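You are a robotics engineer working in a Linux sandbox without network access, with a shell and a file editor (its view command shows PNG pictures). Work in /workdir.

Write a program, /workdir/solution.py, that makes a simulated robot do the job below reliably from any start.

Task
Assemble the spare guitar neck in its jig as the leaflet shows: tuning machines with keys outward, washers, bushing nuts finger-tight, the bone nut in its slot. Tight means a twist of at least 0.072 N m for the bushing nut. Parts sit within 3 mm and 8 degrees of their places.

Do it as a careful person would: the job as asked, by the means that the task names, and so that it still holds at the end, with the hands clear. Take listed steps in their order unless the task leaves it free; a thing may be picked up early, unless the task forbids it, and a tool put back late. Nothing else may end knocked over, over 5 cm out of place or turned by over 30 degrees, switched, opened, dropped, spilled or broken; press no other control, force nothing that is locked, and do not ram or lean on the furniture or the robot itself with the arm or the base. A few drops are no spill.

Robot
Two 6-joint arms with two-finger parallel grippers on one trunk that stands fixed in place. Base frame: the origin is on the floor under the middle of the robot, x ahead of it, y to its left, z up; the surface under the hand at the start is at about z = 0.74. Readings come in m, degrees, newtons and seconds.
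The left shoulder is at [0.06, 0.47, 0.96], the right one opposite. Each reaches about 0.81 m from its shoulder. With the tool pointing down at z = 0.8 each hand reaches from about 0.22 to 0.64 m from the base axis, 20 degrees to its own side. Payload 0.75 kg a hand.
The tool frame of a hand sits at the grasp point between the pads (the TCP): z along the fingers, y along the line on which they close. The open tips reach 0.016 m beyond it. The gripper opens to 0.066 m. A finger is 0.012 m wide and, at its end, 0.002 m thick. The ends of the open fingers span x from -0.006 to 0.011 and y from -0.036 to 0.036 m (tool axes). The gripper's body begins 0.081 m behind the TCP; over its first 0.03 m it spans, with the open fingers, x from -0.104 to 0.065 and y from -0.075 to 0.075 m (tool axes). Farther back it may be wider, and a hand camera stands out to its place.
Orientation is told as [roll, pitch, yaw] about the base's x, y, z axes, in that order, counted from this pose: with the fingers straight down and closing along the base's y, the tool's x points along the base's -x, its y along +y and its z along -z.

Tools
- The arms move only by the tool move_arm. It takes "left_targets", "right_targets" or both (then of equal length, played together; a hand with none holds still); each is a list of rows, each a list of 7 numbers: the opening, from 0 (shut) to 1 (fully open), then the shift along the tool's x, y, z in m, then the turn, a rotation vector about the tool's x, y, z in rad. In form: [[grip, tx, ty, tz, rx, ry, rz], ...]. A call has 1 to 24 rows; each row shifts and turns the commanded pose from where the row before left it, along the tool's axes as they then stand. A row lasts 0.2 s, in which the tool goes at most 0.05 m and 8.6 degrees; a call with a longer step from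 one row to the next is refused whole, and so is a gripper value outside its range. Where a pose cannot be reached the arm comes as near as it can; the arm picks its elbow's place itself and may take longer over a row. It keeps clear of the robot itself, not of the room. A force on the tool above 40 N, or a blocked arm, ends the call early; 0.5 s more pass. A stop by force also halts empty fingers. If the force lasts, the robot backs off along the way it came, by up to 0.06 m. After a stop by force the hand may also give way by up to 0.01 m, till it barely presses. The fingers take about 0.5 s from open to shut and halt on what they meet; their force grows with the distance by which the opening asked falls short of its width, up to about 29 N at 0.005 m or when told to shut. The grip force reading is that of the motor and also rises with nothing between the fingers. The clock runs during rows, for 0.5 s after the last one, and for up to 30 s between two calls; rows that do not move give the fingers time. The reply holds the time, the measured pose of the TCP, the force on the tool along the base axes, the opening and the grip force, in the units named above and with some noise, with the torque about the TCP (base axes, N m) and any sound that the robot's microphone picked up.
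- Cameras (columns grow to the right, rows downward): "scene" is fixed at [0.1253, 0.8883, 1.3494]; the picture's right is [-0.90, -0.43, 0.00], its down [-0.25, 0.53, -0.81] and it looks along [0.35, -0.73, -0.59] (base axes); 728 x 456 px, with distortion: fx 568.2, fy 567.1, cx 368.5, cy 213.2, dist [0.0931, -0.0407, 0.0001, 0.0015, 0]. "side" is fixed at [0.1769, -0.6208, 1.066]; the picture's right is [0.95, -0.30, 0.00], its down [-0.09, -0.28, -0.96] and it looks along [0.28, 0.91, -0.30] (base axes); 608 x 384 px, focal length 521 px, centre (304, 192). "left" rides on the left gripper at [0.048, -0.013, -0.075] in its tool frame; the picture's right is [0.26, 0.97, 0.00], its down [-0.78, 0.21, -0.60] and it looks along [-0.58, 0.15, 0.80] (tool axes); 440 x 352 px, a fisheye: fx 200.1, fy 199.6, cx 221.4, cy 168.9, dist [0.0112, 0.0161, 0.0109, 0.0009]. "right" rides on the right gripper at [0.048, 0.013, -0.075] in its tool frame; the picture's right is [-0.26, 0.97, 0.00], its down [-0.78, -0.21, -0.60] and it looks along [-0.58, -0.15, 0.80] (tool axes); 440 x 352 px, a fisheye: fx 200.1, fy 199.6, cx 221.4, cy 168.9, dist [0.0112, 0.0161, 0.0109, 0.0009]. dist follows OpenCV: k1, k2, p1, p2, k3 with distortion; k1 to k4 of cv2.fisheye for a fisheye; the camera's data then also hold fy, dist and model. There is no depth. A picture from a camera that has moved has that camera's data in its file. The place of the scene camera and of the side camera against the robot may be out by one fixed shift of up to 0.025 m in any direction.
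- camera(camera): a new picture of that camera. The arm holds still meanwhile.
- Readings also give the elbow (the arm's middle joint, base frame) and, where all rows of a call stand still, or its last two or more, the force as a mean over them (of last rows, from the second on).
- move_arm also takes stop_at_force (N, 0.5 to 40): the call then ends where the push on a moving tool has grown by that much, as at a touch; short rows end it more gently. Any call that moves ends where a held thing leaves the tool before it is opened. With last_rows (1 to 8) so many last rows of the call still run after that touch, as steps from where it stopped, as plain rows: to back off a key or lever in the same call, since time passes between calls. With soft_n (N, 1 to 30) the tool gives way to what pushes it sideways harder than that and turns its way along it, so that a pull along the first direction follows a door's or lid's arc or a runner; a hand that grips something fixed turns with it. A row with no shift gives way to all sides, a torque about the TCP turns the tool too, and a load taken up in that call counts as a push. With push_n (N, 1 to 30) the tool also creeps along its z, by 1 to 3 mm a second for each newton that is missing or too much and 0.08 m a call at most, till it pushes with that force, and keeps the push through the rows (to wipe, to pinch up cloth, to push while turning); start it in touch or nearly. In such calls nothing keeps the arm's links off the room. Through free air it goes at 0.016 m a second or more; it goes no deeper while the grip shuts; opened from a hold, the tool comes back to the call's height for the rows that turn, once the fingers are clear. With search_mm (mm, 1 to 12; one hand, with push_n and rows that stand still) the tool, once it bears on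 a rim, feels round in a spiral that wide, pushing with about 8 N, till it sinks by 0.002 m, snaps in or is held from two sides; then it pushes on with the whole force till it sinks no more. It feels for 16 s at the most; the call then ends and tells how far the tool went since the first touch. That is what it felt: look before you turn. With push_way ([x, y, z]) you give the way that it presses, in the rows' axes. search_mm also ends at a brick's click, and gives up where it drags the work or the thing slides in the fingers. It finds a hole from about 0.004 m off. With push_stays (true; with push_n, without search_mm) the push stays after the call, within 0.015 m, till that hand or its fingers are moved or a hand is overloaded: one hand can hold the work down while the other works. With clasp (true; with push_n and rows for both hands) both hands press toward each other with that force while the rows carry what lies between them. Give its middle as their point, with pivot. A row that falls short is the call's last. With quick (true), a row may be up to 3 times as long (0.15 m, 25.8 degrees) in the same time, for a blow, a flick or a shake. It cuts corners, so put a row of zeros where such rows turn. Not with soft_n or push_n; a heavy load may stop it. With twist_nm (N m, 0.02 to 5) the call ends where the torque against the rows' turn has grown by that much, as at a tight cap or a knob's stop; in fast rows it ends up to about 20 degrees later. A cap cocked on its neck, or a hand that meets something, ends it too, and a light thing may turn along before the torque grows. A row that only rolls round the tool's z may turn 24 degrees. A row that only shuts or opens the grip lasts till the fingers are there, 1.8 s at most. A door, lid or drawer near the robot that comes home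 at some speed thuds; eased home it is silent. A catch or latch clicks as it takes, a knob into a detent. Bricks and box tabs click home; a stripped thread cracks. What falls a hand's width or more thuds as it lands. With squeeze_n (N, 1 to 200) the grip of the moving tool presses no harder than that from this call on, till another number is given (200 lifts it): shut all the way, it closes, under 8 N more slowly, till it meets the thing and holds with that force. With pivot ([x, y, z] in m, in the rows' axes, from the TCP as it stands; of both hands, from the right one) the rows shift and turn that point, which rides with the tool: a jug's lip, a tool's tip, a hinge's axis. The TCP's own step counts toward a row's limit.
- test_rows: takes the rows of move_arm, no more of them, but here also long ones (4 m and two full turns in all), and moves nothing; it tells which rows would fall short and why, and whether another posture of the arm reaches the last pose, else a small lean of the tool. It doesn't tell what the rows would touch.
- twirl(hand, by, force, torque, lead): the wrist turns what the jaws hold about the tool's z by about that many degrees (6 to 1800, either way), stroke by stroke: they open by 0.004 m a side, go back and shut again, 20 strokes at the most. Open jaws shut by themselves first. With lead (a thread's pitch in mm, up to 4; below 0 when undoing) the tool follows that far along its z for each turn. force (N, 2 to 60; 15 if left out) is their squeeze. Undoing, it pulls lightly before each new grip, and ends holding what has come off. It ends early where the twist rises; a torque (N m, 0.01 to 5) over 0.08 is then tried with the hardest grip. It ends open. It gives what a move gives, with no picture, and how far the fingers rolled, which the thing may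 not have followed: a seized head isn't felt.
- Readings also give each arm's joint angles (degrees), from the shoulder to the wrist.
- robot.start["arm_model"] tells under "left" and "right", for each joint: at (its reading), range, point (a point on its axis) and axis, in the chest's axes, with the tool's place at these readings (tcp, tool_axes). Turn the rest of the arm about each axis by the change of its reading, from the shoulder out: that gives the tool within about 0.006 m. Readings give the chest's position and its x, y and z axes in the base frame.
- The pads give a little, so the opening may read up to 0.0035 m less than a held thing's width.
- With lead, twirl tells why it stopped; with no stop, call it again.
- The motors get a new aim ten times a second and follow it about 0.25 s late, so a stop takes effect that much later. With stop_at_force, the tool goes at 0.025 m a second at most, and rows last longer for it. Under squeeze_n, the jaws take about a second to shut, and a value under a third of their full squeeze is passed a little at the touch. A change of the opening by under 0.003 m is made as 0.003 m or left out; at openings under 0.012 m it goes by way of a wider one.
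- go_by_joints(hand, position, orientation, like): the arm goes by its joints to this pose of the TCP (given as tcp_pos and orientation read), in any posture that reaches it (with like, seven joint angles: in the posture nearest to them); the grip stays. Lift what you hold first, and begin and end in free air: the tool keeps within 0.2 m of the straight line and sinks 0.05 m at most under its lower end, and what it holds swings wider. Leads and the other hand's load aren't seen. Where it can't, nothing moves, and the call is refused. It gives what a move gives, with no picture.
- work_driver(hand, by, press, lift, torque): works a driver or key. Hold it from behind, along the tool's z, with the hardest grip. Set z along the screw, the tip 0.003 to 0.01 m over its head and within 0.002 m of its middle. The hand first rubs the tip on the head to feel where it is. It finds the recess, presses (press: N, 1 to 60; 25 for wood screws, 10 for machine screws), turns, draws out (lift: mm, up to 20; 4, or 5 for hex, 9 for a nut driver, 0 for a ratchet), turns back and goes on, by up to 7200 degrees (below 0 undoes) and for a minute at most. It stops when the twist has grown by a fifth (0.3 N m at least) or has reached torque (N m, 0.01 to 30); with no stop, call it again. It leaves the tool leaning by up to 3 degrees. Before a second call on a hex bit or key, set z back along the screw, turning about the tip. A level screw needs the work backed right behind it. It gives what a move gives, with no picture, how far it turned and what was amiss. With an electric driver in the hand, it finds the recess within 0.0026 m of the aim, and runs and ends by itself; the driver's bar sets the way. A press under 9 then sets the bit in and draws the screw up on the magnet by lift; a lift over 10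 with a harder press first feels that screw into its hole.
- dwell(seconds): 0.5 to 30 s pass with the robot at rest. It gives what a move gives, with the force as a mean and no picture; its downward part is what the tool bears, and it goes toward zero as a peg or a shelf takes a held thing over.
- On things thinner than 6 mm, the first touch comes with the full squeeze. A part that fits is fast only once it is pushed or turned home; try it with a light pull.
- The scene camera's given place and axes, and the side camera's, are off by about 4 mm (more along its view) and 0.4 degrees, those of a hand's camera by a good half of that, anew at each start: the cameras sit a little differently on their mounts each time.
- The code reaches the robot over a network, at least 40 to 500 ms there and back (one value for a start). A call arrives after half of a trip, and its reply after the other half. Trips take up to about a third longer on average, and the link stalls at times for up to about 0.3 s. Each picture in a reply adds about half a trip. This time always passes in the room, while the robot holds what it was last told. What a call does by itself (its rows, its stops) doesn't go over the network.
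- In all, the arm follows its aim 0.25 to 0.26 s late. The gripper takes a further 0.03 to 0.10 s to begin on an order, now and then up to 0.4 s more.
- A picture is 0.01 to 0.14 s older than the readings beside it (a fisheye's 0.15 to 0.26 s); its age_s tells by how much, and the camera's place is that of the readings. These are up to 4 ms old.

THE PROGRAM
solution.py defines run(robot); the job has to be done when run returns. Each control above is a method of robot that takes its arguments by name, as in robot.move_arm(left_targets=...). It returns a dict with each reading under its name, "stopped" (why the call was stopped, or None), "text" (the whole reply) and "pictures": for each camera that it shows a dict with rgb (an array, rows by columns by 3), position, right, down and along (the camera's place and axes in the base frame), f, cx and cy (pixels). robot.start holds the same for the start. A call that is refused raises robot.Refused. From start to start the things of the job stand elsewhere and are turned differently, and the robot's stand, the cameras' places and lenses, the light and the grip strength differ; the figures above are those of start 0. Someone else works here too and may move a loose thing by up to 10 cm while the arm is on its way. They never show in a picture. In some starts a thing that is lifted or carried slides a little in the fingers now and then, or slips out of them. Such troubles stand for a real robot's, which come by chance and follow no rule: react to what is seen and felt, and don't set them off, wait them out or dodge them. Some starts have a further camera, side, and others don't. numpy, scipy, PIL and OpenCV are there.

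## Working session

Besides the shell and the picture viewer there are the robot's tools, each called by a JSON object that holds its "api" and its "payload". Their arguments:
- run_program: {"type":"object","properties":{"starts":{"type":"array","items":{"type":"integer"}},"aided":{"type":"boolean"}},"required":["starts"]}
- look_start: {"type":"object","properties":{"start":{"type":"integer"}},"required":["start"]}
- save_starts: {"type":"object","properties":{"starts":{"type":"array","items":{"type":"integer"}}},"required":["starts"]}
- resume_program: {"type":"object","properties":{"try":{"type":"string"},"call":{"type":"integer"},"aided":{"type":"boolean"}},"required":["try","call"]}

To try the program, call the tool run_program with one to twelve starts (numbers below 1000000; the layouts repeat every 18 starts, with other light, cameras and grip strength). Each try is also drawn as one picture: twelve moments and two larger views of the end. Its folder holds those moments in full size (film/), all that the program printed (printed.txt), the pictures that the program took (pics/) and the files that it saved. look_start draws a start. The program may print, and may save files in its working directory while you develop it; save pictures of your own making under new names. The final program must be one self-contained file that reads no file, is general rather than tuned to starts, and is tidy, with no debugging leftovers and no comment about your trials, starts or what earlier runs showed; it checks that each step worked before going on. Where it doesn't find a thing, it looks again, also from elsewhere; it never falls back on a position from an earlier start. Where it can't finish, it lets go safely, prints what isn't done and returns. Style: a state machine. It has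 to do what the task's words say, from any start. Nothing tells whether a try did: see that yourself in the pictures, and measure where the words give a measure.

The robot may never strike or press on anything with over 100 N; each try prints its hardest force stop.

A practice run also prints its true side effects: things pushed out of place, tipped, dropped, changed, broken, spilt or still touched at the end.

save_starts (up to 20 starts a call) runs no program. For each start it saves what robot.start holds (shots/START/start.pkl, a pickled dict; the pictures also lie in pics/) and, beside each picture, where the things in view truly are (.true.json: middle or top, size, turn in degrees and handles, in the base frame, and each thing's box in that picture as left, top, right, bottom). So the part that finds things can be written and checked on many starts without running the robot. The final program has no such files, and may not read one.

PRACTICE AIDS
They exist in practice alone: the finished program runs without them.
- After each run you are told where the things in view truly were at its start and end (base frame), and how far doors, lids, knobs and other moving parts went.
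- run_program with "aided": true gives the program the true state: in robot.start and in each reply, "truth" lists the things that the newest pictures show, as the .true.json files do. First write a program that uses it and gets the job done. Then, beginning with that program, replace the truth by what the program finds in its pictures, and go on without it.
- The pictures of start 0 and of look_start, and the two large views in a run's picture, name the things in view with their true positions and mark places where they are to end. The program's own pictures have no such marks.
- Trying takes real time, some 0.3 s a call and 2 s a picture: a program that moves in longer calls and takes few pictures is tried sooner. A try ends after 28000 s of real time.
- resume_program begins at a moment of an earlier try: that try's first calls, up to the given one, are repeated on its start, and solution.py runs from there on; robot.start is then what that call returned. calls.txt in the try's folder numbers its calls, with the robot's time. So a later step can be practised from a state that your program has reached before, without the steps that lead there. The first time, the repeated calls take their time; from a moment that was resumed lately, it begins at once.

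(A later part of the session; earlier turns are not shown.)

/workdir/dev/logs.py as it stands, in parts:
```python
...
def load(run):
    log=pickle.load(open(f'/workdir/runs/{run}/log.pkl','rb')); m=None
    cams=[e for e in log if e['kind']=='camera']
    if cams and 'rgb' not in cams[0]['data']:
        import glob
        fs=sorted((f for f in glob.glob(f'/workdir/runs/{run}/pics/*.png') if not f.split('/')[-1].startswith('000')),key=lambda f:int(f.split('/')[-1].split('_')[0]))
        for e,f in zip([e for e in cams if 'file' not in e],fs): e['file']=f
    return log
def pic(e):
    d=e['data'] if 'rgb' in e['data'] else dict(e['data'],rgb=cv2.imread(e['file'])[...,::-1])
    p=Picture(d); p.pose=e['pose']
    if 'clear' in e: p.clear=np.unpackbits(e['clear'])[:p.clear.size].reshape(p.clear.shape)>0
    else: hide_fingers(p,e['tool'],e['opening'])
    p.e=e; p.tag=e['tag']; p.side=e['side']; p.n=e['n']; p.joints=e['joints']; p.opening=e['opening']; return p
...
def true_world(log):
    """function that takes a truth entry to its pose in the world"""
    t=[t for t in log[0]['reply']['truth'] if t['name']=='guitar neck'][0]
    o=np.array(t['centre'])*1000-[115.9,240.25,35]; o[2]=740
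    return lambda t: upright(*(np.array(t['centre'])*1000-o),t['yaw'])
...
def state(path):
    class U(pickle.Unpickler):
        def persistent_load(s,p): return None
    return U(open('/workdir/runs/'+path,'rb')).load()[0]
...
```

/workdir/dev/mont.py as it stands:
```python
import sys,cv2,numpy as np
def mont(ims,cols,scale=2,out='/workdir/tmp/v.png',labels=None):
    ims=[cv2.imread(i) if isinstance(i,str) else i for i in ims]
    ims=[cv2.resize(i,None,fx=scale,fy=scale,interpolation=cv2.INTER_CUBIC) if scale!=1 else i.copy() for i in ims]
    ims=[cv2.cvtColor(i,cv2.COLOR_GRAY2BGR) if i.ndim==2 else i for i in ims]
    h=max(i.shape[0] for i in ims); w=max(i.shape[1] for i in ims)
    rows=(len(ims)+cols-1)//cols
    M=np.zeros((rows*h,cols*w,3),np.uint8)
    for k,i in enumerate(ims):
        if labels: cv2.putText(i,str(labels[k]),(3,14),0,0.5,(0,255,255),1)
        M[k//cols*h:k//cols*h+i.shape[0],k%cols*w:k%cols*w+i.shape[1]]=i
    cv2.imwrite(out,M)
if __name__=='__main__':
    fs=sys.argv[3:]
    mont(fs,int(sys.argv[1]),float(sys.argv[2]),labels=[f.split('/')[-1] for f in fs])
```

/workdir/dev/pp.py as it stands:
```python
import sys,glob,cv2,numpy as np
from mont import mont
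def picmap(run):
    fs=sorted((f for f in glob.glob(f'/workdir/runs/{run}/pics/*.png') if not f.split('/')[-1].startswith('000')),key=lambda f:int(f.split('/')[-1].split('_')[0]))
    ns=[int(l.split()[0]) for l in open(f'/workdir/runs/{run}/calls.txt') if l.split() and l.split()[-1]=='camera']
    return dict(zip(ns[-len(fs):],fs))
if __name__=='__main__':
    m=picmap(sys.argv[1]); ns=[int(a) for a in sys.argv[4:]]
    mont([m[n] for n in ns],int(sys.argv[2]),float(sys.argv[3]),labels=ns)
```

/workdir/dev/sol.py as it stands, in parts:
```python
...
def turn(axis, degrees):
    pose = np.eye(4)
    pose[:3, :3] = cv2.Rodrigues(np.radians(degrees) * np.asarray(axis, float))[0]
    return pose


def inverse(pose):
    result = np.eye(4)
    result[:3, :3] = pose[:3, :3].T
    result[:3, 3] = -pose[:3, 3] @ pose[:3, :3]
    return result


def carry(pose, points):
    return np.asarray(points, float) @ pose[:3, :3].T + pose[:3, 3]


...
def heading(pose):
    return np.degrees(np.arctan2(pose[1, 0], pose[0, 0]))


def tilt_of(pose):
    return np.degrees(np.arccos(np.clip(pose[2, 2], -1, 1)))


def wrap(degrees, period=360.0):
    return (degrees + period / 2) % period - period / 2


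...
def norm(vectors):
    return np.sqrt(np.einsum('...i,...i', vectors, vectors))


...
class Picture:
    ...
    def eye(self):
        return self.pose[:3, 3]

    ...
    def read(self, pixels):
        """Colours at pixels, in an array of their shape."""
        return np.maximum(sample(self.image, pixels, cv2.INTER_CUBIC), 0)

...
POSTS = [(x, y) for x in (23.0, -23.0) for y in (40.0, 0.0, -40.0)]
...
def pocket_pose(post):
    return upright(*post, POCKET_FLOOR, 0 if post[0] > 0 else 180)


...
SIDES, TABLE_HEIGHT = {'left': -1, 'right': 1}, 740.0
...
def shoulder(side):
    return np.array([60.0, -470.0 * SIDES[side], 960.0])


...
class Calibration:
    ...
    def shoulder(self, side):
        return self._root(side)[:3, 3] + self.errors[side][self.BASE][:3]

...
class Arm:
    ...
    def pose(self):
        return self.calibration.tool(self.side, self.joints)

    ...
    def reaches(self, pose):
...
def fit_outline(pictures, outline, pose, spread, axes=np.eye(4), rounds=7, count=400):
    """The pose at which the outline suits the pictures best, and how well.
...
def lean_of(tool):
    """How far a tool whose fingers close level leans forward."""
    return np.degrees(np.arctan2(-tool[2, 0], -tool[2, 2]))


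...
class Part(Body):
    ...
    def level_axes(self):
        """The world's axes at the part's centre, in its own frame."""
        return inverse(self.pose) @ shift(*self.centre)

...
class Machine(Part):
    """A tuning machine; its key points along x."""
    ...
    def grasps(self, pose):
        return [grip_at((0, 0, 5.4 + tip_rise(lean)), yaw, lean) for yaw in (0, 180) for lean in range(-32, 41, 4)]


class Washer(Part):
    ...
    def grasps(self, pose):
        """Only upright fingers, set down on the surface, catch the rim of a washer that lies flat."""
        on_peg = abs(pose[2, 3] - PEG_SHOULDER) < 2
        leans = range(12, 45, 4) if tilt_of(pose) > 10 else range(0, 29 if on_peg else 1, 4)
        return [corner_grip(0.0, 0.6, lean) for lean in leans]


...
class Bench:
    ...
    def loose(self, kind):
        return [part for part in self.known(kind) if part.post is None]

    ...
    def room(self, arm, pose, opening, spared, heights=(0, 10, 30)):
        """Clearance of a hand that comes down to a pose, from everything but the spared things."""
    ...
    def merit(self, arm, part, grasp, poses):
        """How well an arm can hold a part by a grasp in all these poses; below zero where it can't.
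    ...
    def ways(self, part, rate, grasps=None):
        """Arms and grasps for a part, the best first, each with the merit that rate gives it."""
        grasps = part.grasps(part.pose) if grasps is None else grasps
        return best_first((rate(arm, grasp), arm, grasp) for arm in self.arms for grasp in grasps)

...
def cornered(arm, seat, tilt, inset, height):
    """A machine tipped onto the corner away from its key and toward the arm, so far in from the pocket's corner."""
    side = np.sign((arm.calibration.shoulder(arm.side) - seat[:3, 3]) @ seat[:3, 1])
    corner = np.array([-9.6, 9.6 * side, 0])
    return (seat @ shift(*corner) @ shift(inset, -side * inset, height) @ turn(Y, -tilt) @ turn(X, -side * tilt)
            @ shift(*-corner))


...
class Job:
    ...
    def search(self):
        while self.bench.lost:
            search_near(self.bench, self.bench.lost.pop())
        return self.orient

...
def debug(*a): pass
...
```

```bash
cd /workdir && awk '$1+0>=318 && $1+0<=331' runs/057_start23/debug.txt | cut -c1-150;  awk '$1+0>=557 && $1+0<=700' runs/057_start23/debug.txt | grep -v "in hand" | cut -c1-150 | head -50; cat > tmp/a5.py <<'E'
from logs import *
for run,ns in (('057_start24',(154,162,335)),('057_start23',(324,329,557,565,571))):
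  log=load(run); W=true_world(log)
  for e in log:
    if e.get('n') in ns and e['reply'].get('truth'):
        print(run,e['n'],[ (W(t)[:3,3].round(1).tolist(),round(t['yaw']),{k:v for k,v in t.items() if k in('tilt','tipped','size')}) for t in e['reply']['truth'] if 'machine' in t['name']])
E
dev/py tmp/a5.py
```

```text
323 put down [-66.1  67.    1.3] 0 [-0.2 -0.8  1.3]
325 fetch tuning machine [-66.1  67.1   0. ] 0 (-23.0, 0.0) right -8 None
330 sight tuning machine [ 3.7  0.1 -0.2  0.  -0.   1.3] 0.27
330 rivals [(82, 90), (67, 90)]
330 fetch tuning machine [-108.2  230.7   -0. ] 0 (-23.0, 0.0) left 0 [-66. 212.]
557 sight tuning machine [ 0.5  0.8  0.3  1.7 -2.7 -0.5] 1.23
557 machine (-23.0, -40.0) [-0.5 -0.8  0.3] 3.2 -0.5
557 == state (14, 'machines', 0) t=805
565 sight tuning machine [-0.8  0.5 -0.4 -0.2  0.7 -0.1] 1.21
565 machine (23.0, -40.0) [-0.8  0.5 -0.4] 0.7 -0.1
565 sight tuning machine [ 0.8 -1.3 -1.2 -0.1  4.3  1. ] 0.25
565 machine (-23.0, 40.0) [0. 0. 0.] 0.0 0.0
565 sight tuning machine [ 0.4  0.4  0.  -0.3 -0.9 -1.1] 1.37
565 machine (-23.0, 0.0) [-0.4 -0.4  0. ] 1.0 -1.1
565 sight tuning machine [-0.5  0.  -0.1 -0.   2.7  0.8] 1.19
565 machine (23.0, 0.0) [-0.5  0.  -0.1] 2.7 0.8
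565 sight tuning machine [-1.  -0.3  0.3 -2.5  3.4  1.8] 1.27
565 machine (23.0, 40.0) [-1.  -0.3  0.3] 4.2 1.7
565 sight tuning machine [ 0.2 -0.1 -0.4 -1.5 -0.9 -1.8] 1.28
565 machine (-23.0, -40.0) [-0.2  0.1 -0.4] 1.7 -1.8
565 TROUBLE neck Trouble('a tuning machine does not stand flat in its pocket')
565 == state (15, 'recover', 1) t=813
567 == state (15, 'search', 1) t=816
571 found tuning machine [-27.1  41.7  31.8] 90 70
571 found bushing nut [-66.4  51.6   5.2] 90 87
571 == state (15, 'orient', 1) t=819
571 fetch aside tuning machine [-27.1  41.7  31.8] 90 left -36 [-67. 212.] 48
575 sight tuning machine [-1.7 -0.4 -0.3  0.   0.   2.1] 0.83
577 sight tuning machine [ 0.3 -0.2 -0.1 -0.  -0.  -1.5] 0.62
589 landed [-0.   0.3  0.3]
590 picked [0.1 0.4 0.3] 3.8
601 put down [-66.5 211.7   0.1] 6 [ 0.  -0.1 -1. ]
603 fetch aside bushing nut [-66.4  51.6   5.2] 90 right 4 [-118.  203.] 4
606 sight bushing nut [-0.9 -0.9 -0.   0.   0.  -5.5] 0.04
606 rivals []
606 TROUBLE machines Trouble('a bushing nut is not where it was')
606 == state (15, 'recover', 2) t=897
611 == state (15, 'search', 2) t=903
615 found bushing nut [ -4.9 -17.8  27.2] 90 87
615 == state (15, 'orient', 2) t=909
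615 fetch tuning machine [-66.  211.8   0. ] 0 (-23.0, 40.0) left -12 [-66.  68.]
618 sight tuning machine [-1.5 -0.1 -0.   0.  -0.   0.5] 0.34
618 rivals [(87, 0)]
618 fetch tuning machine [-67.3 211.9  -0. ] 0 (-23.0, 40.0) right -16 [-66.  68.]
622 sight tuning machine [-0.4  0.9  0.3 -0.   0.  -1.3] 1.18
624 sight tuning machine [-0.  -0.7  0.  -0.   0.  -0.1] 1.03
628 landed [ 0.2 -0.6 -1.4]
629 picked [-0.5  0.3 -1.3] 19.1
638 put down [-65.3  67.2  -1.9] 0 [ 0.7 -0.8 -1.9]
640 fetch tuning machine [-65.3  67.2   0. ] 0 (-23.0, 40.0) right 20 None
642 sight tuning machine [ 0.6  1.  -0.4 -0.  -0.  -1.2] 1.0
644 sight tuning machine [-0.4 -1.4 -0.2 -0.  -0.   1. ] 1.04
654 landed [-0.   0.6 -0.7]
655 picked [ 0.5  0.2 -0.9] 19.1
667 seat [-0.3  0.   0.1] 0.4 0.1
057_start24 154 [([34.9, 0.2, 43.0], -90, {'size': [0.022, 0.048, 0.041], 'tilt': 7}), ([-107.1, 316.2, 20.0], 37, {'size': [0.022, 0.048, 0.041], 'tilt': 0}), ([-129.1, 420.2, 20.0], -100, {'size': [0.022, 0.048, 0.041], 'tilt': 0}), ([-71.1, 399.2, 20.0], -3, {'size': [0.022, 0.048, 0.041], 'tilt': 0}), ([36.9, 40.2, 40.0], -90, {'size': [0.022, 0.048, 0.041], 'tilt': 0}), ([-107.1, 239.2, 20.0], -90, {'size': [0.022, 0.048, 0.041], 'tilt': 0})]
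057_start24 162 [([34.9, 0.2, 43.0], -90, {'size': [0.022, 0.048, 0.041], 'tilt': 7}), ([-107.1, 316.2, 20.0], 37, {'size': [0.022, 0.048, 0.041], 'tilt': 0}), ([-129.1, 420.2, 20.0], -100, {'size': [0.022, 0.048, 0.041], 'tilt': 0}), ([-71.1, 399.2, 20.0], -3, {'size': [0.022, 0.048, 0.041], 'tilt': 0}), ([36.9, 40.2, 40.0], -90, {'size': [0.022, 0.048, 0.041], 'tilt': 0}), ([-107.1, 239.2, 20.0], -90, {'size': [0.022, 0.048, 0.041], 'tilt': 0})]
057_start24 335 [([34.9, 0.2, 43.0], -90, {'size': [0.022, 0.048, 0.041], 'tilt': 7}), ([-37.1, 40.2, 40.0], 90, {'size': [0.022, 0.048, 0.041], 'tilt': 0}), ([37.9, -39.8, 40.0], -90, {'size': [0.022, 0.048, 0.041], 'tilt': 3}), ([-37.1, -39.8, 40.0], 90, {'size': [0.022, 0.048, 0.041], 'tilt': 0}), ([36.9, 40.2, 40.0], -90, {'size': [0.022, 0.048, 0.041], 'tilt': 0}), ([-37.1, 0.2, 40.0], 90, {'size': [0.022, 0.048, 0.041], 'tilt': 0})]
057_start23 324 [([36.9, 0.2, 40.0], -90, {'size': [0.022, 0.048, 0.041], 'tilt': 0}), ([-56.1, 55.2, 28.0], 80, {'size': [0.022, 0.048, 0.041], 'tilt': 72}), ([-66.1, 44.2, 20.0], -169, {'size': [0.022, 0.048, 0.041], 'tilt': 0}), ([36.9, -39.8, 40.0], -90, {'size': [0.022, 0.048, 0.041], 'tilt': 0}), ([36.9, 40.2, 40.0], -90, {'size': [0.022, 0.048, 0.041], 'tilt': 0}), ([-94.1, 224.2, 20.0], -112, {'size': [0.022, 0.048, 0.041], 'tilt': 0})]
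057_start23 329 [([36.9, 0.2, 40.0], -90, {'size': [0.022, 0.048, 0.041], 'tilt': 0}), ([-56.1, 55.2, 28.0], 80, {'size': [0.022, 0.048, 0.041], 'tilt': 72}), ([-66.1, 44.2, 20.0], -169, {'size': [0.022, 0.048, 0.041], 'tilt': 0}), ([36.9, -39.8, 40.0], -90, {'size': [0.022, 0.048, 0.041], 'tilt': 0}), ([36.9, 40.2, 40.0], -90, {'size': [0.022, 0.048, 0.041], 'tilt': 0}), ([-94.1, 224.2, 20.0], -112, {'size': [0.022, 0.048, 0.041], 'tilt': 0})]
057_start23 557 [([36.9, 0.2, 40.0], -90, {'size': [0.022, 0.048, 0.041], 'tilt': 0}), ([-56.1, 51.2, 29.0], 69, {'size': [0.022, 0.048, 0.041], 'tilt': 63}), ([-37.1, -39.8, 40.0], 89, {'size': [0.022, 0.048, 0.041], 'tilt': 0}), ([36.9, -39.8, 40.0], -90, {'size': [0.022, 0.048, 0.041], 'tilt': 0}), ([36.9, 40.2, 40.0], -90, {'size': [0.022, 0.048, 0.041], 'tilt': 0}), ([-37.1, 0.2, 40.0], 89, {'size': [0.022, 0.048, 0.041], 'tilt': 0})]
057_start23 565 [([36.9, 0.2, 40.0], -90, {'size': [0.022, 0.048, 0.041], 'tilt': 0}), ([-56.1, 51.2, 29.0], 69, {'size': [0.022, 0.048, 0.041], 'tilt': 63}), ([-37.1, -39.8, 40.0], 89, {'size': [0.022, 0.048, 0.041], 'tilt': 0}), ([36.9, -39.8, 40.0], -90, {'size': [0.022, 0.048, 0.041], 'tilt': 0}), ([36.9, 40.2, 40.0], -90, {'size': [0.022, 0.048, 0.041], 'tilt': 0}), ([-37.1, 0.2, 40.0], 89, {'size': [0.022, 0.048, 0.041], 'tilt': 0})]
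057_start23 571 [([36.9, 0.2, 40.0], -90, {'size': [0.022, 0.048, 0.041], 'tilt': 0}), ([-56.1, 51.2, 29.0], 69, {'size': [0.022, 0.048, 0.041], 'tilt': 63}), ([-37.1, -39.8, 40.0], 89, {'size': [0.022, 0.048, 0.041], 'tilt': 0}), ([36.9, -39.8, 40.0], -90, {'size': [0.022, 0.048, 0.041], 'tilt': 0}), ([36.9, 40.2, 40.0], -90, {'size': [0.022, 0.048, 0.041], 'tilt': 0}), ([-37.1, 0.2, 40.0], 89, {'size': [0.022, 0.048, 0.041], 'tilt': 0})]
```

```bash
cd /workdir && awk '$1+0>=700' runs/057_start23/debug.txt | grep -E "fetch|TROUBLE|put down|washer \(|found|neck h" | cut -c1-150 | head -60; cat > tmp/a6.py <<'E'
from logs import *
import glob
job=state('057_start23/state_1020.pkl'); b=job.bench
print([b.calibration.shoulder(s) for s in SIDES])
for p in b.parts+b.lost: print(p.NAME,p.pose[:3,3],p.post,p in b.lost)
E
ls runs/057_start23 | tr '\n' ' '; dev/py tmp/a6.py
```

```text
777 neck heights [0.6 0.9]
777 fetch washer [-138.5  113.4    7.7] 0 (23.0, 40.0) right 0 None
800 washer (23.0, 40.0) [ 0.7 -1.8  0.3] 111
800 fetch washer [-135.8   38.2    7.7] 0 (23.0, 0.0) right 0 None
823 washer (23.0, 0.0) [0.5 0.1 0.1] 95
823 fetch washer [-133.1  152.1    7.7] 0 (23.0, -40.0) right 0 None
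851 washer (23.0, -40.0) [ 0.1 -0.1  0.3] 84
851 fetch washer [-131.3    1.3    7.7] 0 (-23.0, 0.0) right 0 None
880 washer (-23.0, 0.0) [-0.4 -1.4 -0.3] 92
880 fetch washer [-143.7  -36.5    7.7] 0 (-23.0, -40.0) right 0 None
902 washer (-23.0, -40.0) [-1.   0.2 -0.1] 100
902 fetch aside bushing nut [-65.6 138.7   0. ] 0 left 8 [-66. 140.] 8
928 put down [-65.9 138.9   0. ] 0 [ 0.1 -1.1  0. ]
930 fetch aside bushing nut [-65.9 138.9   0. ] 0 left 8 [-66. 140.] 8
955 put down [-66.8 138.6   0.2] 0 [-0.8 -1.3  0.2]
957 fetch aside bushing nut [-66.8 138.7   0. ] 0 left 8 [-66. 140.] 8
976 put down [-66.3 139.2  -0.4] 0 [-0.3 -0.8 -0.4]
978 fetch aside bushing nut [-66.3 139.2   0. ] 0 left 8 [-66. 140.] 8
997 put down [-67.  139.2  -0.1] 0 [-1.  -0.8 -0.1]
999 fetch aside bushing nut [-67.  139.2   0. ] 0 left 8 [-66. 140.] 8
1018 put down [-66.5 138.5   0.1] 0 [-0.5 -1.5  0.1]
1020 TROUBLE washers Trouble('no washer can be brought to its place')
1030 found washer [-64.8 115.7  -0. ] 0 133
1030 TROUBLE washers Trouble('no washer can be brought to its place')
1050 TROUBLE washers Missing('no loose washer is in sight')
1109 found washer [-64.8 116.1   0. ] 0 107
1109 TROUBLE washers Trouble('no washer can be brought to its place')
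1128 TROUBLE washers Missing('no loose washer is in sight')
1188 found washer [-65.  115.9   0. ] 0 88
1188 TROUBLE washers Trouble('no washer can be brought to its place')
calls.txt debug.txt film film.png log.pkl pics printed.txt solution.py state_1020.pkl state_1025.pkl state_1030.pkl state_1032.pkl state_1050.pkl state_1109.pkl state_1111.pkl state_1128.pkl state_1188.pkl state_142.pkl state_197.pkl state_20.pkl state_249.pkl state_297.pkl state_380.pkl state_523.pkl state_528.pkl state_532.pkl state_557.pkl state_565.pkl state_567.pkl state_571.pkl state_606.pkl state_611.pkl state_615.pkl state_65.pkl state_671.pkl state_777.pkl state_800.pkl state_823.pkl state_851.pkl state_880.pkl state_902.pkl [array([-370.7 ,  594.41,  218.87]), array([-352.12, -341.61,  219.52])]
tuning machine [ 23.  -40.   19.4] (23.0, -40.0) False
tuning machine [-23.    0.   19.4] (-23.0, 0.0) False
tuning machine [23.   0.  19.4] (23.0, 0.0) False
tuning machine [23.  40.  19.4] (23.0, 40.0) False
washer [23.27 40.58 43.93] (23.0, 40.0) False
washer [23.09  0.48 43.94] (23.0, 0.0) False
bushing nut [-148.21 -103.93    7.7 ] None False
washer [ 22.8  -39.6   44.03] (23.0, -40.0) False
bushing nut [-66.52 138.5    0.  ] None False
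washer [-23.11   0.48  44.35] (-23.0, 0.0) False
washer [-23.28 -39.59  44.3 ] (-23.0, -40.0) False
bushing nut [-64.82  91.52   0.  ] None False
bushing nut [  29.09 -108.16    0.  ] None False
bushing nut [-71.74 177.42   0.  ] None False
bone nut [-135.02  -77.84   15.3 ] None False
tuning machine [-23.  -40.   19.4] (-23.0, -40.0) False
tuning machine [-23.   40.   19.4] (-23.0, 40.0) False
bushing nut [ -4.92 -17.75  27.2 ] None False
washer [-65.57 115.93   0.  ] None True
```

```bash
cd /workdir && cat > tmp/a6.py <<'E'
from logs import *
job=state('057_start23/state_902.pkl'); b=job.bench
w=b.loose(Washer)[0]; g=w.grasps(w.pose)[0]
for a in range(0,360,24):
    T=w.pose@turn(Z,a)@g
    print(round(wrap(heading(T)+180)),[(arm.reaches(T),round(b.room(arm,T,21,[w]),1),round(b.room(arm,T,21,[w,b.neck]),1),round(b.room(arm,T,21,[w]+b.loose(Nut)),1)) for arm in b.arms])
E
dev/py tmp/a6.py
```

```text
58 [(True, np.float64(-3.7), np.float64(1.7), np.float64(-3.7)), (True, np.float64(-3.7), np.float64(1.7), np.float64(-3.7))]
82 [(True, np.float64(-1.7), np.float64(2.7), np.float64(-1.7)), (True, np.float64(-1.7), np.float64(2.7), np.float64(-1.7))]
106 [(True, np.float64(-7.4), np.float64(2.7), np.float64(-7.4)), (True, np.float64(-7.4), np.float64(2.7), np.float64(-7.4))]
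130 [(False, np.float64(-7.5), np.float64(0.9), np.float64(-7.5)), (True, np.float64(-7.5), np.float64(0.9), np.float64(-7.5))]
154 [(True, np.float64(-2.6), np.float64(-2.6), np.float64(-2.6)), (True, np.float64(-2.6), np.float64(-2.6), np.float64(-2.6))]
178 [(True, np.float64(-1.0), np.float64(-1.0), np.float64(3.0)), (True, np.float64(-1.0), np.float64(-1.0), np.float64(3.0))]
-158 [(True, np.float64(-2.4), np.float64(-1.9), np.float64(-2.4)), (True, np.float64(-2.4), np.float64(-1.9), np.float64(-2.4))]
-134 [(True, np.float64(-7.5), np.float64(0.8), np.float64(-7.5)), (False, np.float64(-7.5), np.float64(0.8), np.float64(-7.5))]
-110 [(True, np.float64(-7.5), np.float64(2.7), np.float64(-7.5)), (False, np.float64(-7.5), np.float64(2.7), np.float64(-7.5))]
-86 [(True, np.float64(-1.3), np.float64(3.0), np.float64(-1.3)), (True, np.float64(-1.3), np.float64(3.0), np.float64(-1.3))]
-62 [(True, np.float64(-3.7), np.float64(2.3), np.float64(-3.7)), (True, np.float64(-3.7), np.float64(2.3), np.float64(-3.7))]
-38 [(True, np.float64(-2.8), np.float64(-0.3), np.float64(-2.8)), (True, np.float64(-2.8), np.float64(-0.3), np.float64(-2.8))]
-14 [(True, np.float64(-1.7), np.float64(-1.7), np.float64(3.0)), (True, np.float64(-1.7), np.float64(-1.7), np.float64(3.0))]
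10 [(True, np.float64(-1.0), np.float64(-1.0), np.float64(3.0)), (True, np.float64(-1.0), np.float64(-1.0), np.float64(3.0))]
34 [(True, np.float64(-2.2), np.float64(-2.2), np.float64(-1.4)), (True, np.float64(-2.2), np.float64(-2.2), np.float64(-1.4))]
```

```bash
cd /workdir && cat > tmp/a7.py <<'E'
from logs import *
for run in('057_start24/state_68.pkl','057_start23/state_65.pkl','057_start26/state_6*.pkl'):
  import glob
  job=state(glob.glob('/workdir/runs/'+run)[0].split('runs/')[1]); b=job.bench
  for order in (0,1):
   for post in POSTS:
    b.parts=[Machine(pocket_pose(p)) for p in (POSTS if order else POSTS[:POSTS.index(post)]) if p!=post]
    seat,model=pocket_pose(post),Machine(np.eye(4)); out=[]
    for op in(30,24):
        Machine.OPENING=op
        w=b.ways(model,lambda arm,grasp: b.merit(arm, model, grasp, [seat, cornered(arm, seat, 7, 2.5, 2)]))
        out.append({a.side[0]:[(round(lean_of(g)),round(float(m),1)) for m,aa,g in w if aa is a][:2] for a in b.arms})
    print(run[:11],order,post,out)
E
dev/py tmp/a7.py
```

```text
057_start24 0 (23.0, 40.0) [{'l': [(-32, 4.5), (36, 4.5)], 'r': []}, {'l': [(-32, 4.5), (36, 4.5)], 'r': []}]
057_start24 0 (23.0, 0.0) [{'l': [], 'r': [(32, 4.7), (-32, 4.6)]}, {'l': [], 'r': [(28, 4.8), (-24, 4.7)]}]
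057_start24 0 (23.0, -40.0) [{'l': [], 'r': [(24, 4.9), (32, 4.7)]}, {'l': [], 'r': [(16, 5.2), (20, 5.1)]}]
057_start24 0 (-23.0, 40.0) [{'l': [(20, 5.0), (-20, 5.0)], 'r': [(28, 4.8), (-28, 4.7)]}, {'l': [(20, 5.0), (-20, 5.0)], 'r': [(28, 4.8), (-28, 4.7)]}]
057_start24 0 (-23.0, 0.0) [{'l': [(40, 3.4), (36, 2.3)], 'r': [(24, 4.9), (32, 4.6)]}, {'l': [(40, 4.4), (36, 4.3)], 'r': [(16, 5.2), (-12, 5.2)]}]
057_start24 0 (-23.0, -40.0) [{'l': [], 'r': [(24, 4.9), (-8, 4.8)]}, {'l': [], 'r': [(-8, 5.2), (16, 5.2)]}]
057_start24 1 (23.0, 40.0) [{'l': [], 'r': []}, {'l': [], 'r': []}]
057_start24 1 (23.0, 0.0) [{'l': [], 'r': []}, {'l': [], 'r': []}]
057_start24 1 (23.0, -40.0) [{'l': [], 'r': [(-12, 3.5), (-16, 2.6)]}, {'l': [], 'r': [(-16, 5.1), (-12, 5.0)]}]
057_start24 1 (-23.0, 40.0) [{'l': [(24, 4.9), (32, 4.7)], 'r': [(40, 3.4), (24, 2.9)]}, {'l': [(20, 5.0), (-20, 5.0)], 'r': [(28, 4.8), (32, 4.5)]}]
057_start24 1 (-23.0, 0.0) [{'l': [(40, 3.4), (36, 2.3)], 'r': [(20, 3.7), (24, 3.7)]}, {'l': [(40, 4.4), (36, 4.3)], 'r': [(-12, 4.9), (20, 4.9)]}]
057_start24 1 (-23.0, -40.0) [{'l': [], 'r': [(24, 4.9), (-8, 4.8)]}, {'l': [], 'r': [(-8, 5.2), (16, 5.2)]}]
057_start23 0 (23.0, 40.0) [{'l': [], 'r': [(0, 5.4), (-4, 5.4)]}, {'l': [], 'r': [(0, 5.4), (-4, 5.4)]}]
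057_start23 0 (23.0, 0.0) [{'l': [], 'r': [(-8, 4.9), (24, 4.9)]}, {'l': [], 'r': [(-8, 5.4), (-12, 5.3)]}]
057_start23 0 (23.0, -40.0) [{'l': [], 'r': [(-8, 4.9), (24, 4.9)]}, {'l': [], 'r': [(-8, 5.4), (-12, 5.3)]}]
057_start23 0 (-23.0, 40.0) [{'l': [], 'r': [(0, 5.4), (-4, 5.4)]}, {'l': [], 'r': [(0, 5.4), (-4, 5.4)]}]
057_start23 0 (-23.0, 0.0) [{'l': [], 'r': [(-8, 4.9), (24, 4.9)]}, {'l': [], 'r': [(-8, 5.4), (-8, 5.2)]}]
057_start23 0 (-23.0, -40.0) [{'l': [], 'r': [(-8, 4.9), (24, 4.9)]}, {'l': [], 'r': [(-8, 5.4), (-12, 5.3)]}]
057_start23 1 (23.0, 40.0) [{'l': [], 'r': [(-4, 3.7), (-12, 3.6)]}, {'l': [], 'r': [(-12, 5.1), (-4, 4.9)]}]
057_start23 1 (23.0, 0.0) [{'l': [], 'r': [(-4, 3.7), (20, 3.6)]}, {'l': [], 'r': [(-12, 5.1), (-4, 4.9)]}]
057_start23 1 (23.0, -40.0) [{'l': [], 'r': [(-8, 4.9), (24, 4.8)]}, {'l': [], 'r': [(-8, 5.4), (-12, 5.3)]}]
057_start23 1 (-23.0, 40.0) [{'l': [], 'r': [(-4, 3.9), (20, 3.7)]}, {'l': [], 'r': [(-4, 5.0), (-12, 5.0)]}]
057_start23 1 (-23.0, 0.0) [{'l': [], 'r': [(-4, 3.9), (20, 3.7)]}, {'l': [], 'r': [(-4, 5.0), (-12, 4.9)]}]
057_start23 1 (-23.0, -40.0) [{'l': [], 'r': [(-8, 4.9), (24, 4.9)]}, {'l': [], 'r': [(-8, 5.4), (-12, 5.3)]}]
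057_start26 0 (23.0, 40.0) [{'l': [], 'r': []}, {'l': [], 'r': []}]
057_start26 0 (23.0, 0.0) [{'l': [], 'r': []}, {'l': [], 'r': []}]
057_start26 0 (23.0, -40.0) [{'l': [], 'r': []}, {'l': [], 'r': []}]
057_start26 0 (-23.0, 40.0) [{'l': [], 'r': []}, {'l': [], 'r': []}]
057_start26 0 (-23.0, 0.0) [{'l': [], 'r': []}, {'l': [], 'r': []}]
057_start26 0 (-23.0, -40.0) [{'l': [], 'r': []}, {'l': [], 'r': []}]
057_start26 1 (23.0, 40.0) [{'l': [], 'r': []}, {'l': [], 'r': []}]
057_start26 1 (23.0, 0.0) [{'l': [], 'r': []}, {'l': [], 'r': []}]
057_start26 1 (23.0, -40.0) [{'l': [], 'r': []}, {'l': [], 'r': []}]
057_start26 1 (-23.0, 40.0) [{'l': [], 'r': []}, {'l': [], 'r': []}]
057_start26 1 (-23.0, 0.0) [{'l': [], 'r': []}, {'l': [], 'r': []}]
057_start26 1 (-23.0, -40.0) [{'l': [], 'r': []}, {'l': [], 'r': []}]
```

```bash
cd /workdir && cat > tmp/a8.py <<'E'
from logs import *
import glob,re,os
rows=[]
for d in sorted(glob.glob('/workdir/runs/05[267]_start*')):
    run=os.path.basename(d)
    if not os.path.exists(d+'/debug.txt'): continue
    L=open(d+'/debug.txt').read().split('\n'); log=load(run); W=true_world(log); E={e['n']:e for e in log if 'n' in e}
    seat=None; lean=None
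    for l in L:
        w=l.split()
        if len(w)<3: continue
        v=[float(x) for x in re.findall(r'-?\d+\.?\d*',l)]
        if w[1]=='fetch': lean=re.search(r'(left|right) (-?\d+)',l).group(0)
        if w[1]=='seat': seat=v[1:]
        if w[1]=='machine' and seat:
            e=E[int(w[0])]; post=np.array(v[1:3])
            ts=[t for t in e['reply'].get('truth') or [] if 'machine' in t['name']]
            t=min(ts,key=lambda t:norm(W(t)[:2,3]-post*[1.6,1]),default=None)
            if t is None: continue
            m=Machine(pocket_pose(tuple(post))); p=pic(e)
            pose,sc=fit_outline([p],m.outline,m.pose,(0.8,0.8,0.8,3,3,2),m.level_axes()); off=inverse(m.pose)@pose
            rows.append((t['tilt'],round(W(t)[2,3]),run[2:],w[0],lean,post.tolist(),seat[:3],carry(off,(0,0,35)).round(1).tolist(),round(tilt_of(off),1),round(sc,2))); seat=None
import pickle; pickle.dump(rows,open('tmp/seat.pkl','wb'))
print(len(rows))
for r in rows:
    if r[0]>0 or r[1]!=40 or norm(np.array(r[6][:2]))>1.9 or norm(np.array(r[7][:2]))>1.8: print(r)
E
dev/py tmp/a8.py
```

```text
141
(3, 41, '2_start11', '142', 'right -24', [23.0, 0.0], [-0.2, 0.2, 0.7], [1.7, 0.9, 34.4], np.float64(3.9), 1.18)
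(5, 40, '2_start12', '163', 'left -32', [23.0, 40.0], [1.1, -0.1, 1.0], [3.5, 0.2, 34.6], np.float64(6.0), 1.29)
(2, 40, '2_start14', '251', 'right 32', [23.0, 0.0], [-0.9, 1.1, 0.4], [1.6, -0.0, 35.3], np.float64(3.4), 0.94)
(2, 42, '2_start3', '208', 'right -28', [23.0, 0.0], [-0.4, -0.2, -0.1], [-0.7, -0.5, 34.6], np.float64(1.1), 1.37)
(0, 40, '2_start3', '258', 'right 12', [23.0, -40.0], [-0.4, 0.4, -0.9], [-1.8, 0.1, 34.1], np.float64(1.8), 1.18)
(0, 40, '2_start3', '360', 'left 24', [-23.0, 40.0], [-0.6, 0.1, -0.7], [-1.2, -1.4, 34.9], np.float64(3.9), 1.1)
(1, 41, '2_start4', '183', 'right 24', [23.0, 0.0], [-1.0, 0.6, 0.9], [-0.6, -0.1, 35.0], np.float64(1.3), 1.16)
(1, 40, '2_start4', '266', 'left -16', [-23.0, 40.0], [-1.1, -0.3, -0.0], [0.1, 0.4, 35.2], np.float64(2.0), 1.41)
(0, 40, '2_start4', '415', 'right -20', [-23.0, -40.0], [-0.5, -0.1, -0.6], [-0.7, 3.5, 34.4], np.float64(7.6), 1.37)
(1, 40, '2_start5', '248', 'right -16', [23.0, 0.0], [0.3, 0.1, -1.5], [2.1, -0.6, 34.5], np.float64(5.0), 1.51)
(0, 40, '2_start5', '313', 'right 20', [23.0, -40.0], [0.1, 0.6, -0.7], [-1.8, 0.1, 34.2], np.float64(0.9), 0.93)
(1, 40, '2_start8', '229', 'right 20', [23.0, 0.0], [-1.0, 0.4, -0.3], [0.2, 0.2, 34.4], np.float64(1.6), 1.08)
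(5, 43, '2_start8', '340', 'right -8', [-23.0, 40.0], [-1.1, -0.7, 0.8], [-2.1, -0.8, 35.1], np.float64(2.5), 1.11)
(2, 41, '6_start1', '253', 'right -28', [23.0, 0.0], [0.2, 0.0, -0.5], [-0.7, -0.0, 34.5], np.float64(0.3), 1.44)
(8, 40, '6_start1', '417', 'right -12', [23.0, -40.0], [0.1, 0.6, 1.2], [0.2, 0.1, 34.9], np.float64(2.2), 1.18)
(5, 43, '6_start12', '214', 'right 32', [23.0, 0.0], [-1.2, 0.5, 1.1], [-1.9, -0.3, 35.2], np.float64(4.3), 1.17)
(8, 40, '6_start12', '469', 'right -16', [23.0, -40.0], [-0.1, 0.1, -3.4], [3.8, -0.0, 34.6], np.float64(10.6), 1.23)
(3, 42, '6_start13', '175', 'right -16', [23.0, 0.0], [-0.7, -0.1, -0.7], [1.6, -1.8, 34.6], np.float64(6.3), 1.49)
(17, 40, '6_start2', '164', 'left 28', [23.0, 40.0], [-1.8, -0.1, 0.6], [4.3, -2.3, 35.8], np.float64(8.6), 0.78)
(2, 40, '6_start2', '345', 'right 12', [23.0, -40.0], [-0.7, -0.1, -0.5], [1.1, -0.1, 34.5], np.float64(2.7), 1.27)
(6, 40, '6_start2', '371', 'left -16', [-23.0, 40.0], [-1.3, 0.4, -0.3], [2.1, 0.5, 34.6], np.float64(3.9), 1.28)
(1, 40, '6_start2', '447', 'right -8', [-23.0, 0.0], [-1.0, -0.0, 0.2], [-0.8, -0.1, 34.4], np.float64(2.1), 1.22)
(2, 40, '6_start4', '136', 'left -28', [23.0, 40.0], [-0.5, 0.1, 0.9], [1.0, 0.6, 34.7], np.float64(2.8), 0.91)
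(2, 42, '6_start4', '183', 'right 32', [23.0, 0.0], [-0.2, 0.1, 1.2], [-1.5, -0.5, 34.6], np.float64(2.7), 1.15)
(0, 40, '6_start7', '296', 'left -16', [-23.0, 40.0], [-0.2, -0.4, -0.6], [-1.4, -1.2, 34.9], np.float64(2.4), 1.45)
(3, 40, '7_start18', '282', 'right 24', [23.0, -40.0], [-1.7, 0.4, 0.5], [1.5, 0.2, 34.3], np.float64(3.3), 0.94)
(2, 40, '7_start19', '117', 'left -32', [23.0, 40.0], [-0.1, 0.4, 0.5], [1.5, -0.0, 35.0], np.float64(3.2), 1.04)
(0, 40, '7_start19', '178', 'right 32', [23.0, 0.0], [-2.0, 0.6, 0.3], [-1.3, 0.1, 34.5], np.float64(0.5), 1.12)
(0, 40, '7_start23', '380', 'right 24', [-23.0, 0.0], [-1.9, -0.3, -0.9], [-1.5, 0.4, 34.6], np.float64(3.0), 1.3)
(7, 43, '7_start24', '154', 'right 32', [23.0, 0.0], [-2.9, 0.7, 0.4], [-3.7, 0.2, 34.9], np.float64(6.6), 1.15)
(3, 40, '7_start24', '211', 'right 20', [23.0, -40.0], [-0.7, 0.6, 0.0], [1.5, 0.2, 34.4], np.float64(3.5), 1.01)
(1, 41, '7_start25', '188', 'right -32', [23.0, 0.0], [-1.0, 0.6, 0.8], [0.4, -0.0, 34.4], np.float64(0.7), 1.42)
(7, 43, '7_start25', '240', 'right 32', [23.0, -40.0], [-2.3, 0.7, 0.8], [-3.4, 0.5, 34.6], np.float64(6.4), 1.26)
(0, 40, '7_start25', '327', 'right 20', [23.0, -40.0], [-1.5, -0.1, 0.2], [-1.5, 1.5, 34.8], np.float64(3.4), 1.11)
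(0, 40, '7_start26', '192', 'right -8', [23.0, 0.0], [-0.1, -0.2, -1.3], [2.6, -1.2, 34.1], np.float64(7.2), 1.33)
(0, 40, '7_start26', '269', 'right -8', [23.0, -40.0], [0.1, 0.5, -0.9], [2.7, -0.8, 34.9], np.float64(7.5), 1.3)
(0, 40, '7_start26', '417', 'right -8', [-23.0, -40.0], [-0.2, -1.0, -0.3], [1.6, -2.0, 34.6], np.float64(5.1), 1.24)
(6, 40, '7_start27', '440', 'left 40', [-23.0, 0.0], [-1.0, 0.1, 1.7], [1.1, 0.9, 35.5], np.float64(2.3), 1.16)
(2, 40, '7_start29', '206', 'right 16', [23.0, -40.0], [-1.3, 0.1, 0.2], [0.1, -0.2, 34.2], np.float64(2.1), 1.07)
(2, 40, '7_start30', '231', 'right 32', [23.0, 0.0], [-1.8, 0.6, 0.3], [1.6, 0.0, 34.8], np.float64(3.8), 0.93)
(6, 40, '7_start30', '349', 'left 40', [-23.0, 0.0], [-1.4, 0.8, 1.8], [1.9, -0.5, 35.1], np.float64(3.7), 1.18)
(0, 40, '7_start30', '429', 'right 24', [-23.0, -40.0], [-0.5, -0.2, -0.6], [-1.7, 0.9, 34.3], np.float64(3.8), 1.16)
(0, 40, '7_start31', '369', 'right -8', [-23.0, -40.0], [-0.3, -0.3, -0.8], [-1.8, 0.1, 34.5], np.float64(2.9), 1.35)
(0, 40, '7_start32', '174', 'right 32', [23.0, 0.0], [-2.4, 0.7, 0.4], [-1.3, 0.1, 34.2], np.float64(2.3), 1.0)
(0, 40, '7_start32', '228', 'right 24', [23.0, -40.0], [-1.2, 0.6, -0.1], [-1.6, 2.5, 34.1], np.float64(5.1), 0.99)
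```

```bash
cd /workdir && show(){ echo "== $1"; r=$1; shift; for n in "$@"; do awk -v n=$n '$1+0<=n' runs/057_start$r/debug.txt | grep -v "== state" | tail -${K:-6} | cut -c1-135; awk -v n=$n '$1+0>n' runs/057_start$r/debug.txt | grep -v "== state" | head -2 | cut -c1-135; echo; done; }; show 18 160 325 677 731 757 807; show 25 95 288 362
```

```text
== 18
155 sight tuning machine [-0.2  0.8 -0.7  1.   0.3 -0.6] 1.2
155 machine (23.0, 40.0) [-0.2  0.8 -0.7] 1.0 -0.6
155 fetch tuning machine [-98.5 589.2   0. ] 0 (23.0, 0.0) left -4 [-66.  68.]
160 sight tuning machine [ 0.8  2.2 -0.  -0.  -0.   1.8] 0.07
160 rivals []
160 TROUBLE machines Trouble('a tuning machine is not where it was')
170 found tuning machine [-148.8  589.    -0. ] 0 87
170 fetch tuning machine [-148.8  589.    -0. ] 0 (23.0, 0.0) left -4 [-66.  68.]

312 sight tuning machine [ 0.   0.3 -0.4 -0.   0.   0.1] 0.86
314 sight tuning machine [ 0.1 -0.2 -0.3  0.   0.  -1.6] 0.9
320 landed [-0.4 -0.2  0.1]
321 picked [ 0.7  0.5 -0. ] 18.9
323 in hand [0.2 0.1 0.2 0.  4.5 0. ] 104 104
325 TROUBLE machines Stopped('stopped in row 17 (left hand): the held thing left the tool; the commanded pose is now the measured one')
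345 found tuning machine [-122.   328.7    9.8] 90 79
345 fetch tuning machine [-184.1  288.7   -0. ] 0 (-23.0, 40.0) left -20 None

665 sight washer [-0.1  0.4 -0.   0.  -0.  -0. ] 1.49
667 sight washer [ 0.4  0.  -0.   0.   0.  -0. ] 1.34
671 landed [-0.3 -0.6 -0. ]
673 picked [ 0.3 -0.1  0.1] 14.3
675 in hand [-0.4 -0.1 -0.2 -0.   0.  -0. ] 105 113
677 TROUBLE washers Stopped('stopped in row 19 (left hand): the held thing left the tool; the commanded pose is now the measured one')
685 washer (-23.0, 40.0) [1.  0.7 0.3] 100
685 fetch washer [-114.4  -40.1   16. ] 0 (-23.0, 0.0) right 8 None

714 fetch washer [-154.4   -4.     7.7] 0 (-23.0, -40.0) right 0 None
716 sight washer [ 0.2 -0.4 -0.  -0.   0.   0. ] 1.19
718 sight washer [ 0.2  0.4 -0.   0.  -0.  -0. ] 1.19
728 landed [ 0.6 -0.5  0.3]
730 picked [ 2.3 -0.2  2.6] 4.9
731 TROUBLE washers Trouble('the fingers have missed a washer')
740 found washer [-155.1   -3.3    7.7] 0 192
740 fetch washer [-155.1   -3.3    7.7] 0 (-23.0, -40.0) right 0 None

740 fetch washer [-155.1   -3.3    7.7] 0 (-23.0, -40.0) right 0 None
742 sight washer [-0. -0. -0.  0.  0. -0.] 1.01
744 sight washer [ 0.4  0.   0.   0.  -0.   0. ] 1.1
754 landed [0.6 0.  0.5]
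756 picked [2.4 0.5 2.3] 4.9
757 TROUBLE washers Trouble('the fingers have missed a washer')
779 fetch washer [-142.4  100.8    7.7] 0 (23.0, 40.0) left 0 None
781 sight washer [ 0.1  0.2  0.  -0.   0.  -0. ] 0.97

795 picked [-1.6  0.5  0.2] 14.7
797 in hand [ 0.3 -0.   0.1  0.  -0.   0. ] 100 101
799 in hand [ 0.1 -0.   0.1 -0.  -0.   0. ] 143 144
803 over (-0.8, 0.6) [-1.2  1.   0.7] [-0.6  0.6 -6.3]
807 washer (23.0, 40.0) [ 0.4 -0.2  0.2] 107
807 TROUBLE washers Missing('no loose washer is in sight')
866 found washer [-154.8   -3.3    7.7] 0 198
866 fetch washer [-154.8   -3.3    7.7] 0 (-23.0, -40.0) right 0 None

== 25
67 sight bushing nut [-0.5  0.2 -0.  -0.   0.  -0.2] 1.34
67 rivals [(132, 0), (105, 180), (97, 90)]
69 sight bushing nut [-0.5  0.1 -0.   0.   0.  -4. ] 1.32
93 landed [-0.6 -1.3  1.5]
94 picked [1.4 0.5 1.1] 0.0
95 TROUBLE machines Trouble('the fingers have missed a bushing nut')
104 found bushing nut [ 54.  191.7   5.2] 90 98
104 fetch tuning machine [-108.2  278.1    0. ] 0 (23.0, 40.0) left -32 None

276 sight tuning machine [ 1.1 -0.6 -0.1 -0.  -0.  -1.9] 0.72
278 sight tuning machine [ 0.2 -0.4 -0.1 -0.  -0.  -0.3] 0.74
282 landed [ 0.4 -0.1  0.5]
283 picked [ 0.1 -0.2  0.5] 18.7
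285 in hand [-0.   0.  -0.1 -0.   0.  -0. ] 93 112
288 TROUBLE machines Trouble('the fingers have lost a tuning machine')
296 put down [ -53.4 -148.    -1.9] 0 [ 0.7 -0.1 -1.9]
302 found tuning machine [ -58.9 -153.1    0. ] 0 103

349 fetch tuning machine [-112.7  394.7    0. ] 0 (-23.0, 40.0) left -16 None
351 sight tuning machine [-0.  -0.2 -0.5  0.   0.  -0.7] 1.14
353 sight tuning machine [ 0.3 -0.2 -0.4 -0.  -0.   1.5] 1.13
359 landed [-0.4 -0.4  0.4]
360 picked [0.2 0.7 0.2] 18.7
362 TROUBLE machines Trouble('the fingers have lost a tuning machine')
368 put down [-113.9  403.9   -2.5] 0 [-0.  -0.1 -2.5]
375 found tuning machine [-117.5  404.7   -0. ] 0 110
```

```bash
cd /workdir && show(){ echo "== $1"; r=$1; shift; for n in "$@"; do awk -v n=$n '$1+0<=n' runs/057_start$r/debug.txt | grep -v "== state" | tail -${K:-4} | cut -c1-125; awk -v n=$n '$1+0>n' runs/057_start$r/debug.txt | grep -v "== state" | head -2 | cut -c1-125; echo; done; }; show 26 197 726; show 27 67 110 193 216; show 29 462 784; show 30 381
```

```text
== 26
192 fetch tuning machine [-162.   427.8    0. ] 0 (23.0, -40.0) left 0 [-66. 164.]
197 sight tuning machine [-1.2 -1.7 -0.2  0.  -0.  -0.5] 0.05
197 rivals []
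197 TROUBLE machines Trouble('a tuning machine is not where it was')
218 found tuning machine [-84.3 377.    0. ] 0 99
218 fetch tuning machine [-84.3 377.    0. ] 0 (23.0, -40.0) left -4 [-66. 164.]

717 in hand [-0.2  0.1 -0.1 -0.   0.  -0. ] 117 118
719 in hand [ 0.5  0.2  0.2 -0.  -0.  -0. ] 136 144
723 over (-0.8, 0.6) [-1.4  0.3  1.4] [-0.3 -2.4 -0.2]
726 TROUBLE washers Trouble('the fingers have lost a washer')
734 washer (-23.0, -40.0) [-0.3  1.3 -0.1] 125
734 fetch bushing nut [-76.9 105.5   0. ] 0 (23.0, 40.0) right 0 None

== 27
64 fetch aside bushing nut [ 51.5 156.    0. ] 0 left 16 [-66. 164.] 16
67 sight bushing nut [-0.7 -2.5  0.  -0.  -0.  -9. ] 0.12
67 rivals []
67 TROUBLE machines Trouble('a bushing nut is not where it was')
88 found bushing nut [62.9 58.  -0. ] 0 131
88 fetch aside bushing nut [62.9 58.  -0. ] 0 left 32 [-66.  92.] 32

92 sight bushing nut [-0.6 -0.3  0.   0.   0.   0.1] 1.22
108 landed [-0.4 -0.4  0.1]
109 picked [0.1 0.  0.1] 0.0
110 TROUBLE machines Trouble('the fingers have missed a bushing nut')
119 found bushing nut [69.3 59.5  5.2] 90 95
119 fetch aside bushing nut [-63.2  48.6  12. ] 180 left -36 [-169.  220.] 48

188 fetch tuning machine [-112.9    2.9    7.7] 0 (23.0, 0.0) right 32 None
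193 sight tuning machine [ 0.4 -4.7 -0.4  0.  -0.  -0.7] 0.24
193 rivals []
193 TROUBLE machines Trouble('a tuning machine is not where it was')
203 found washer [-114.6   -4.    16. ] 0 122
216 TROUBLE machines Missing('a tuning machine is not in sight')

193 rivals []
193 TROUBLE machines Trouble('a tuning machine is not where it was')
203 found washer [-114.6   -4.    16. ] 0 122
216 TROUBLE machines Missing('a tuning machine is not in sight')
276 found tuning machine [-162.1  289.8    0. ] 0 103
276 fetch tuning machine [-96.4 551.1   0. ] 0 (23.0, 0.0) left -4 [-66.  68.]

== 29
455 sight washer [-0.  -0.5  0.  -0.   0.  -0. ] 1.29
459 landed [ 0.6  0.1 -1.1]
461 picked [ 0.3 -0.2 -0.7] 11.2
462 TROUBLE washers Trouble('the fingers have missed a washer')
472 found washer [-126.8  111.3    7.7] 0 150
472 fetch washer [-143.6   69.8    7.7] 0 (23.0, 0.0) right 0 None

780 over (-0.8, 1.3) [-1.8  3.2  1.2] [-1.1  0.2 -6.5]
781 sunk [-0.  -0.1  0.2]
782 swing 9 4.5
784 TROUBLE nuts Stopped('stopped in row 21 (left hand): the held thing left the tool; the commanded pose is now the measured
791 height -0.8 4 100
791 tighten (23.0, 0.0) right 20

== 30
378 fetch tuning machine [-186.3 -125.3    0. ] 0 (-23.0, -40.0) right 24 None
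381 sight tuning machine [ 0.3 -0.3 -0.1 -0.   0.  -0.6] 0.04
381 rivals []
381 TROUBLE machines Trouble('a tuning machine is not where it was')
402 found tuning machine [-185.1 -206.     0. ] 0 97
402 fetch tuning machine [-185.1 -206.     0. ] 0 (-23.0, -40.0) right 24 None
```

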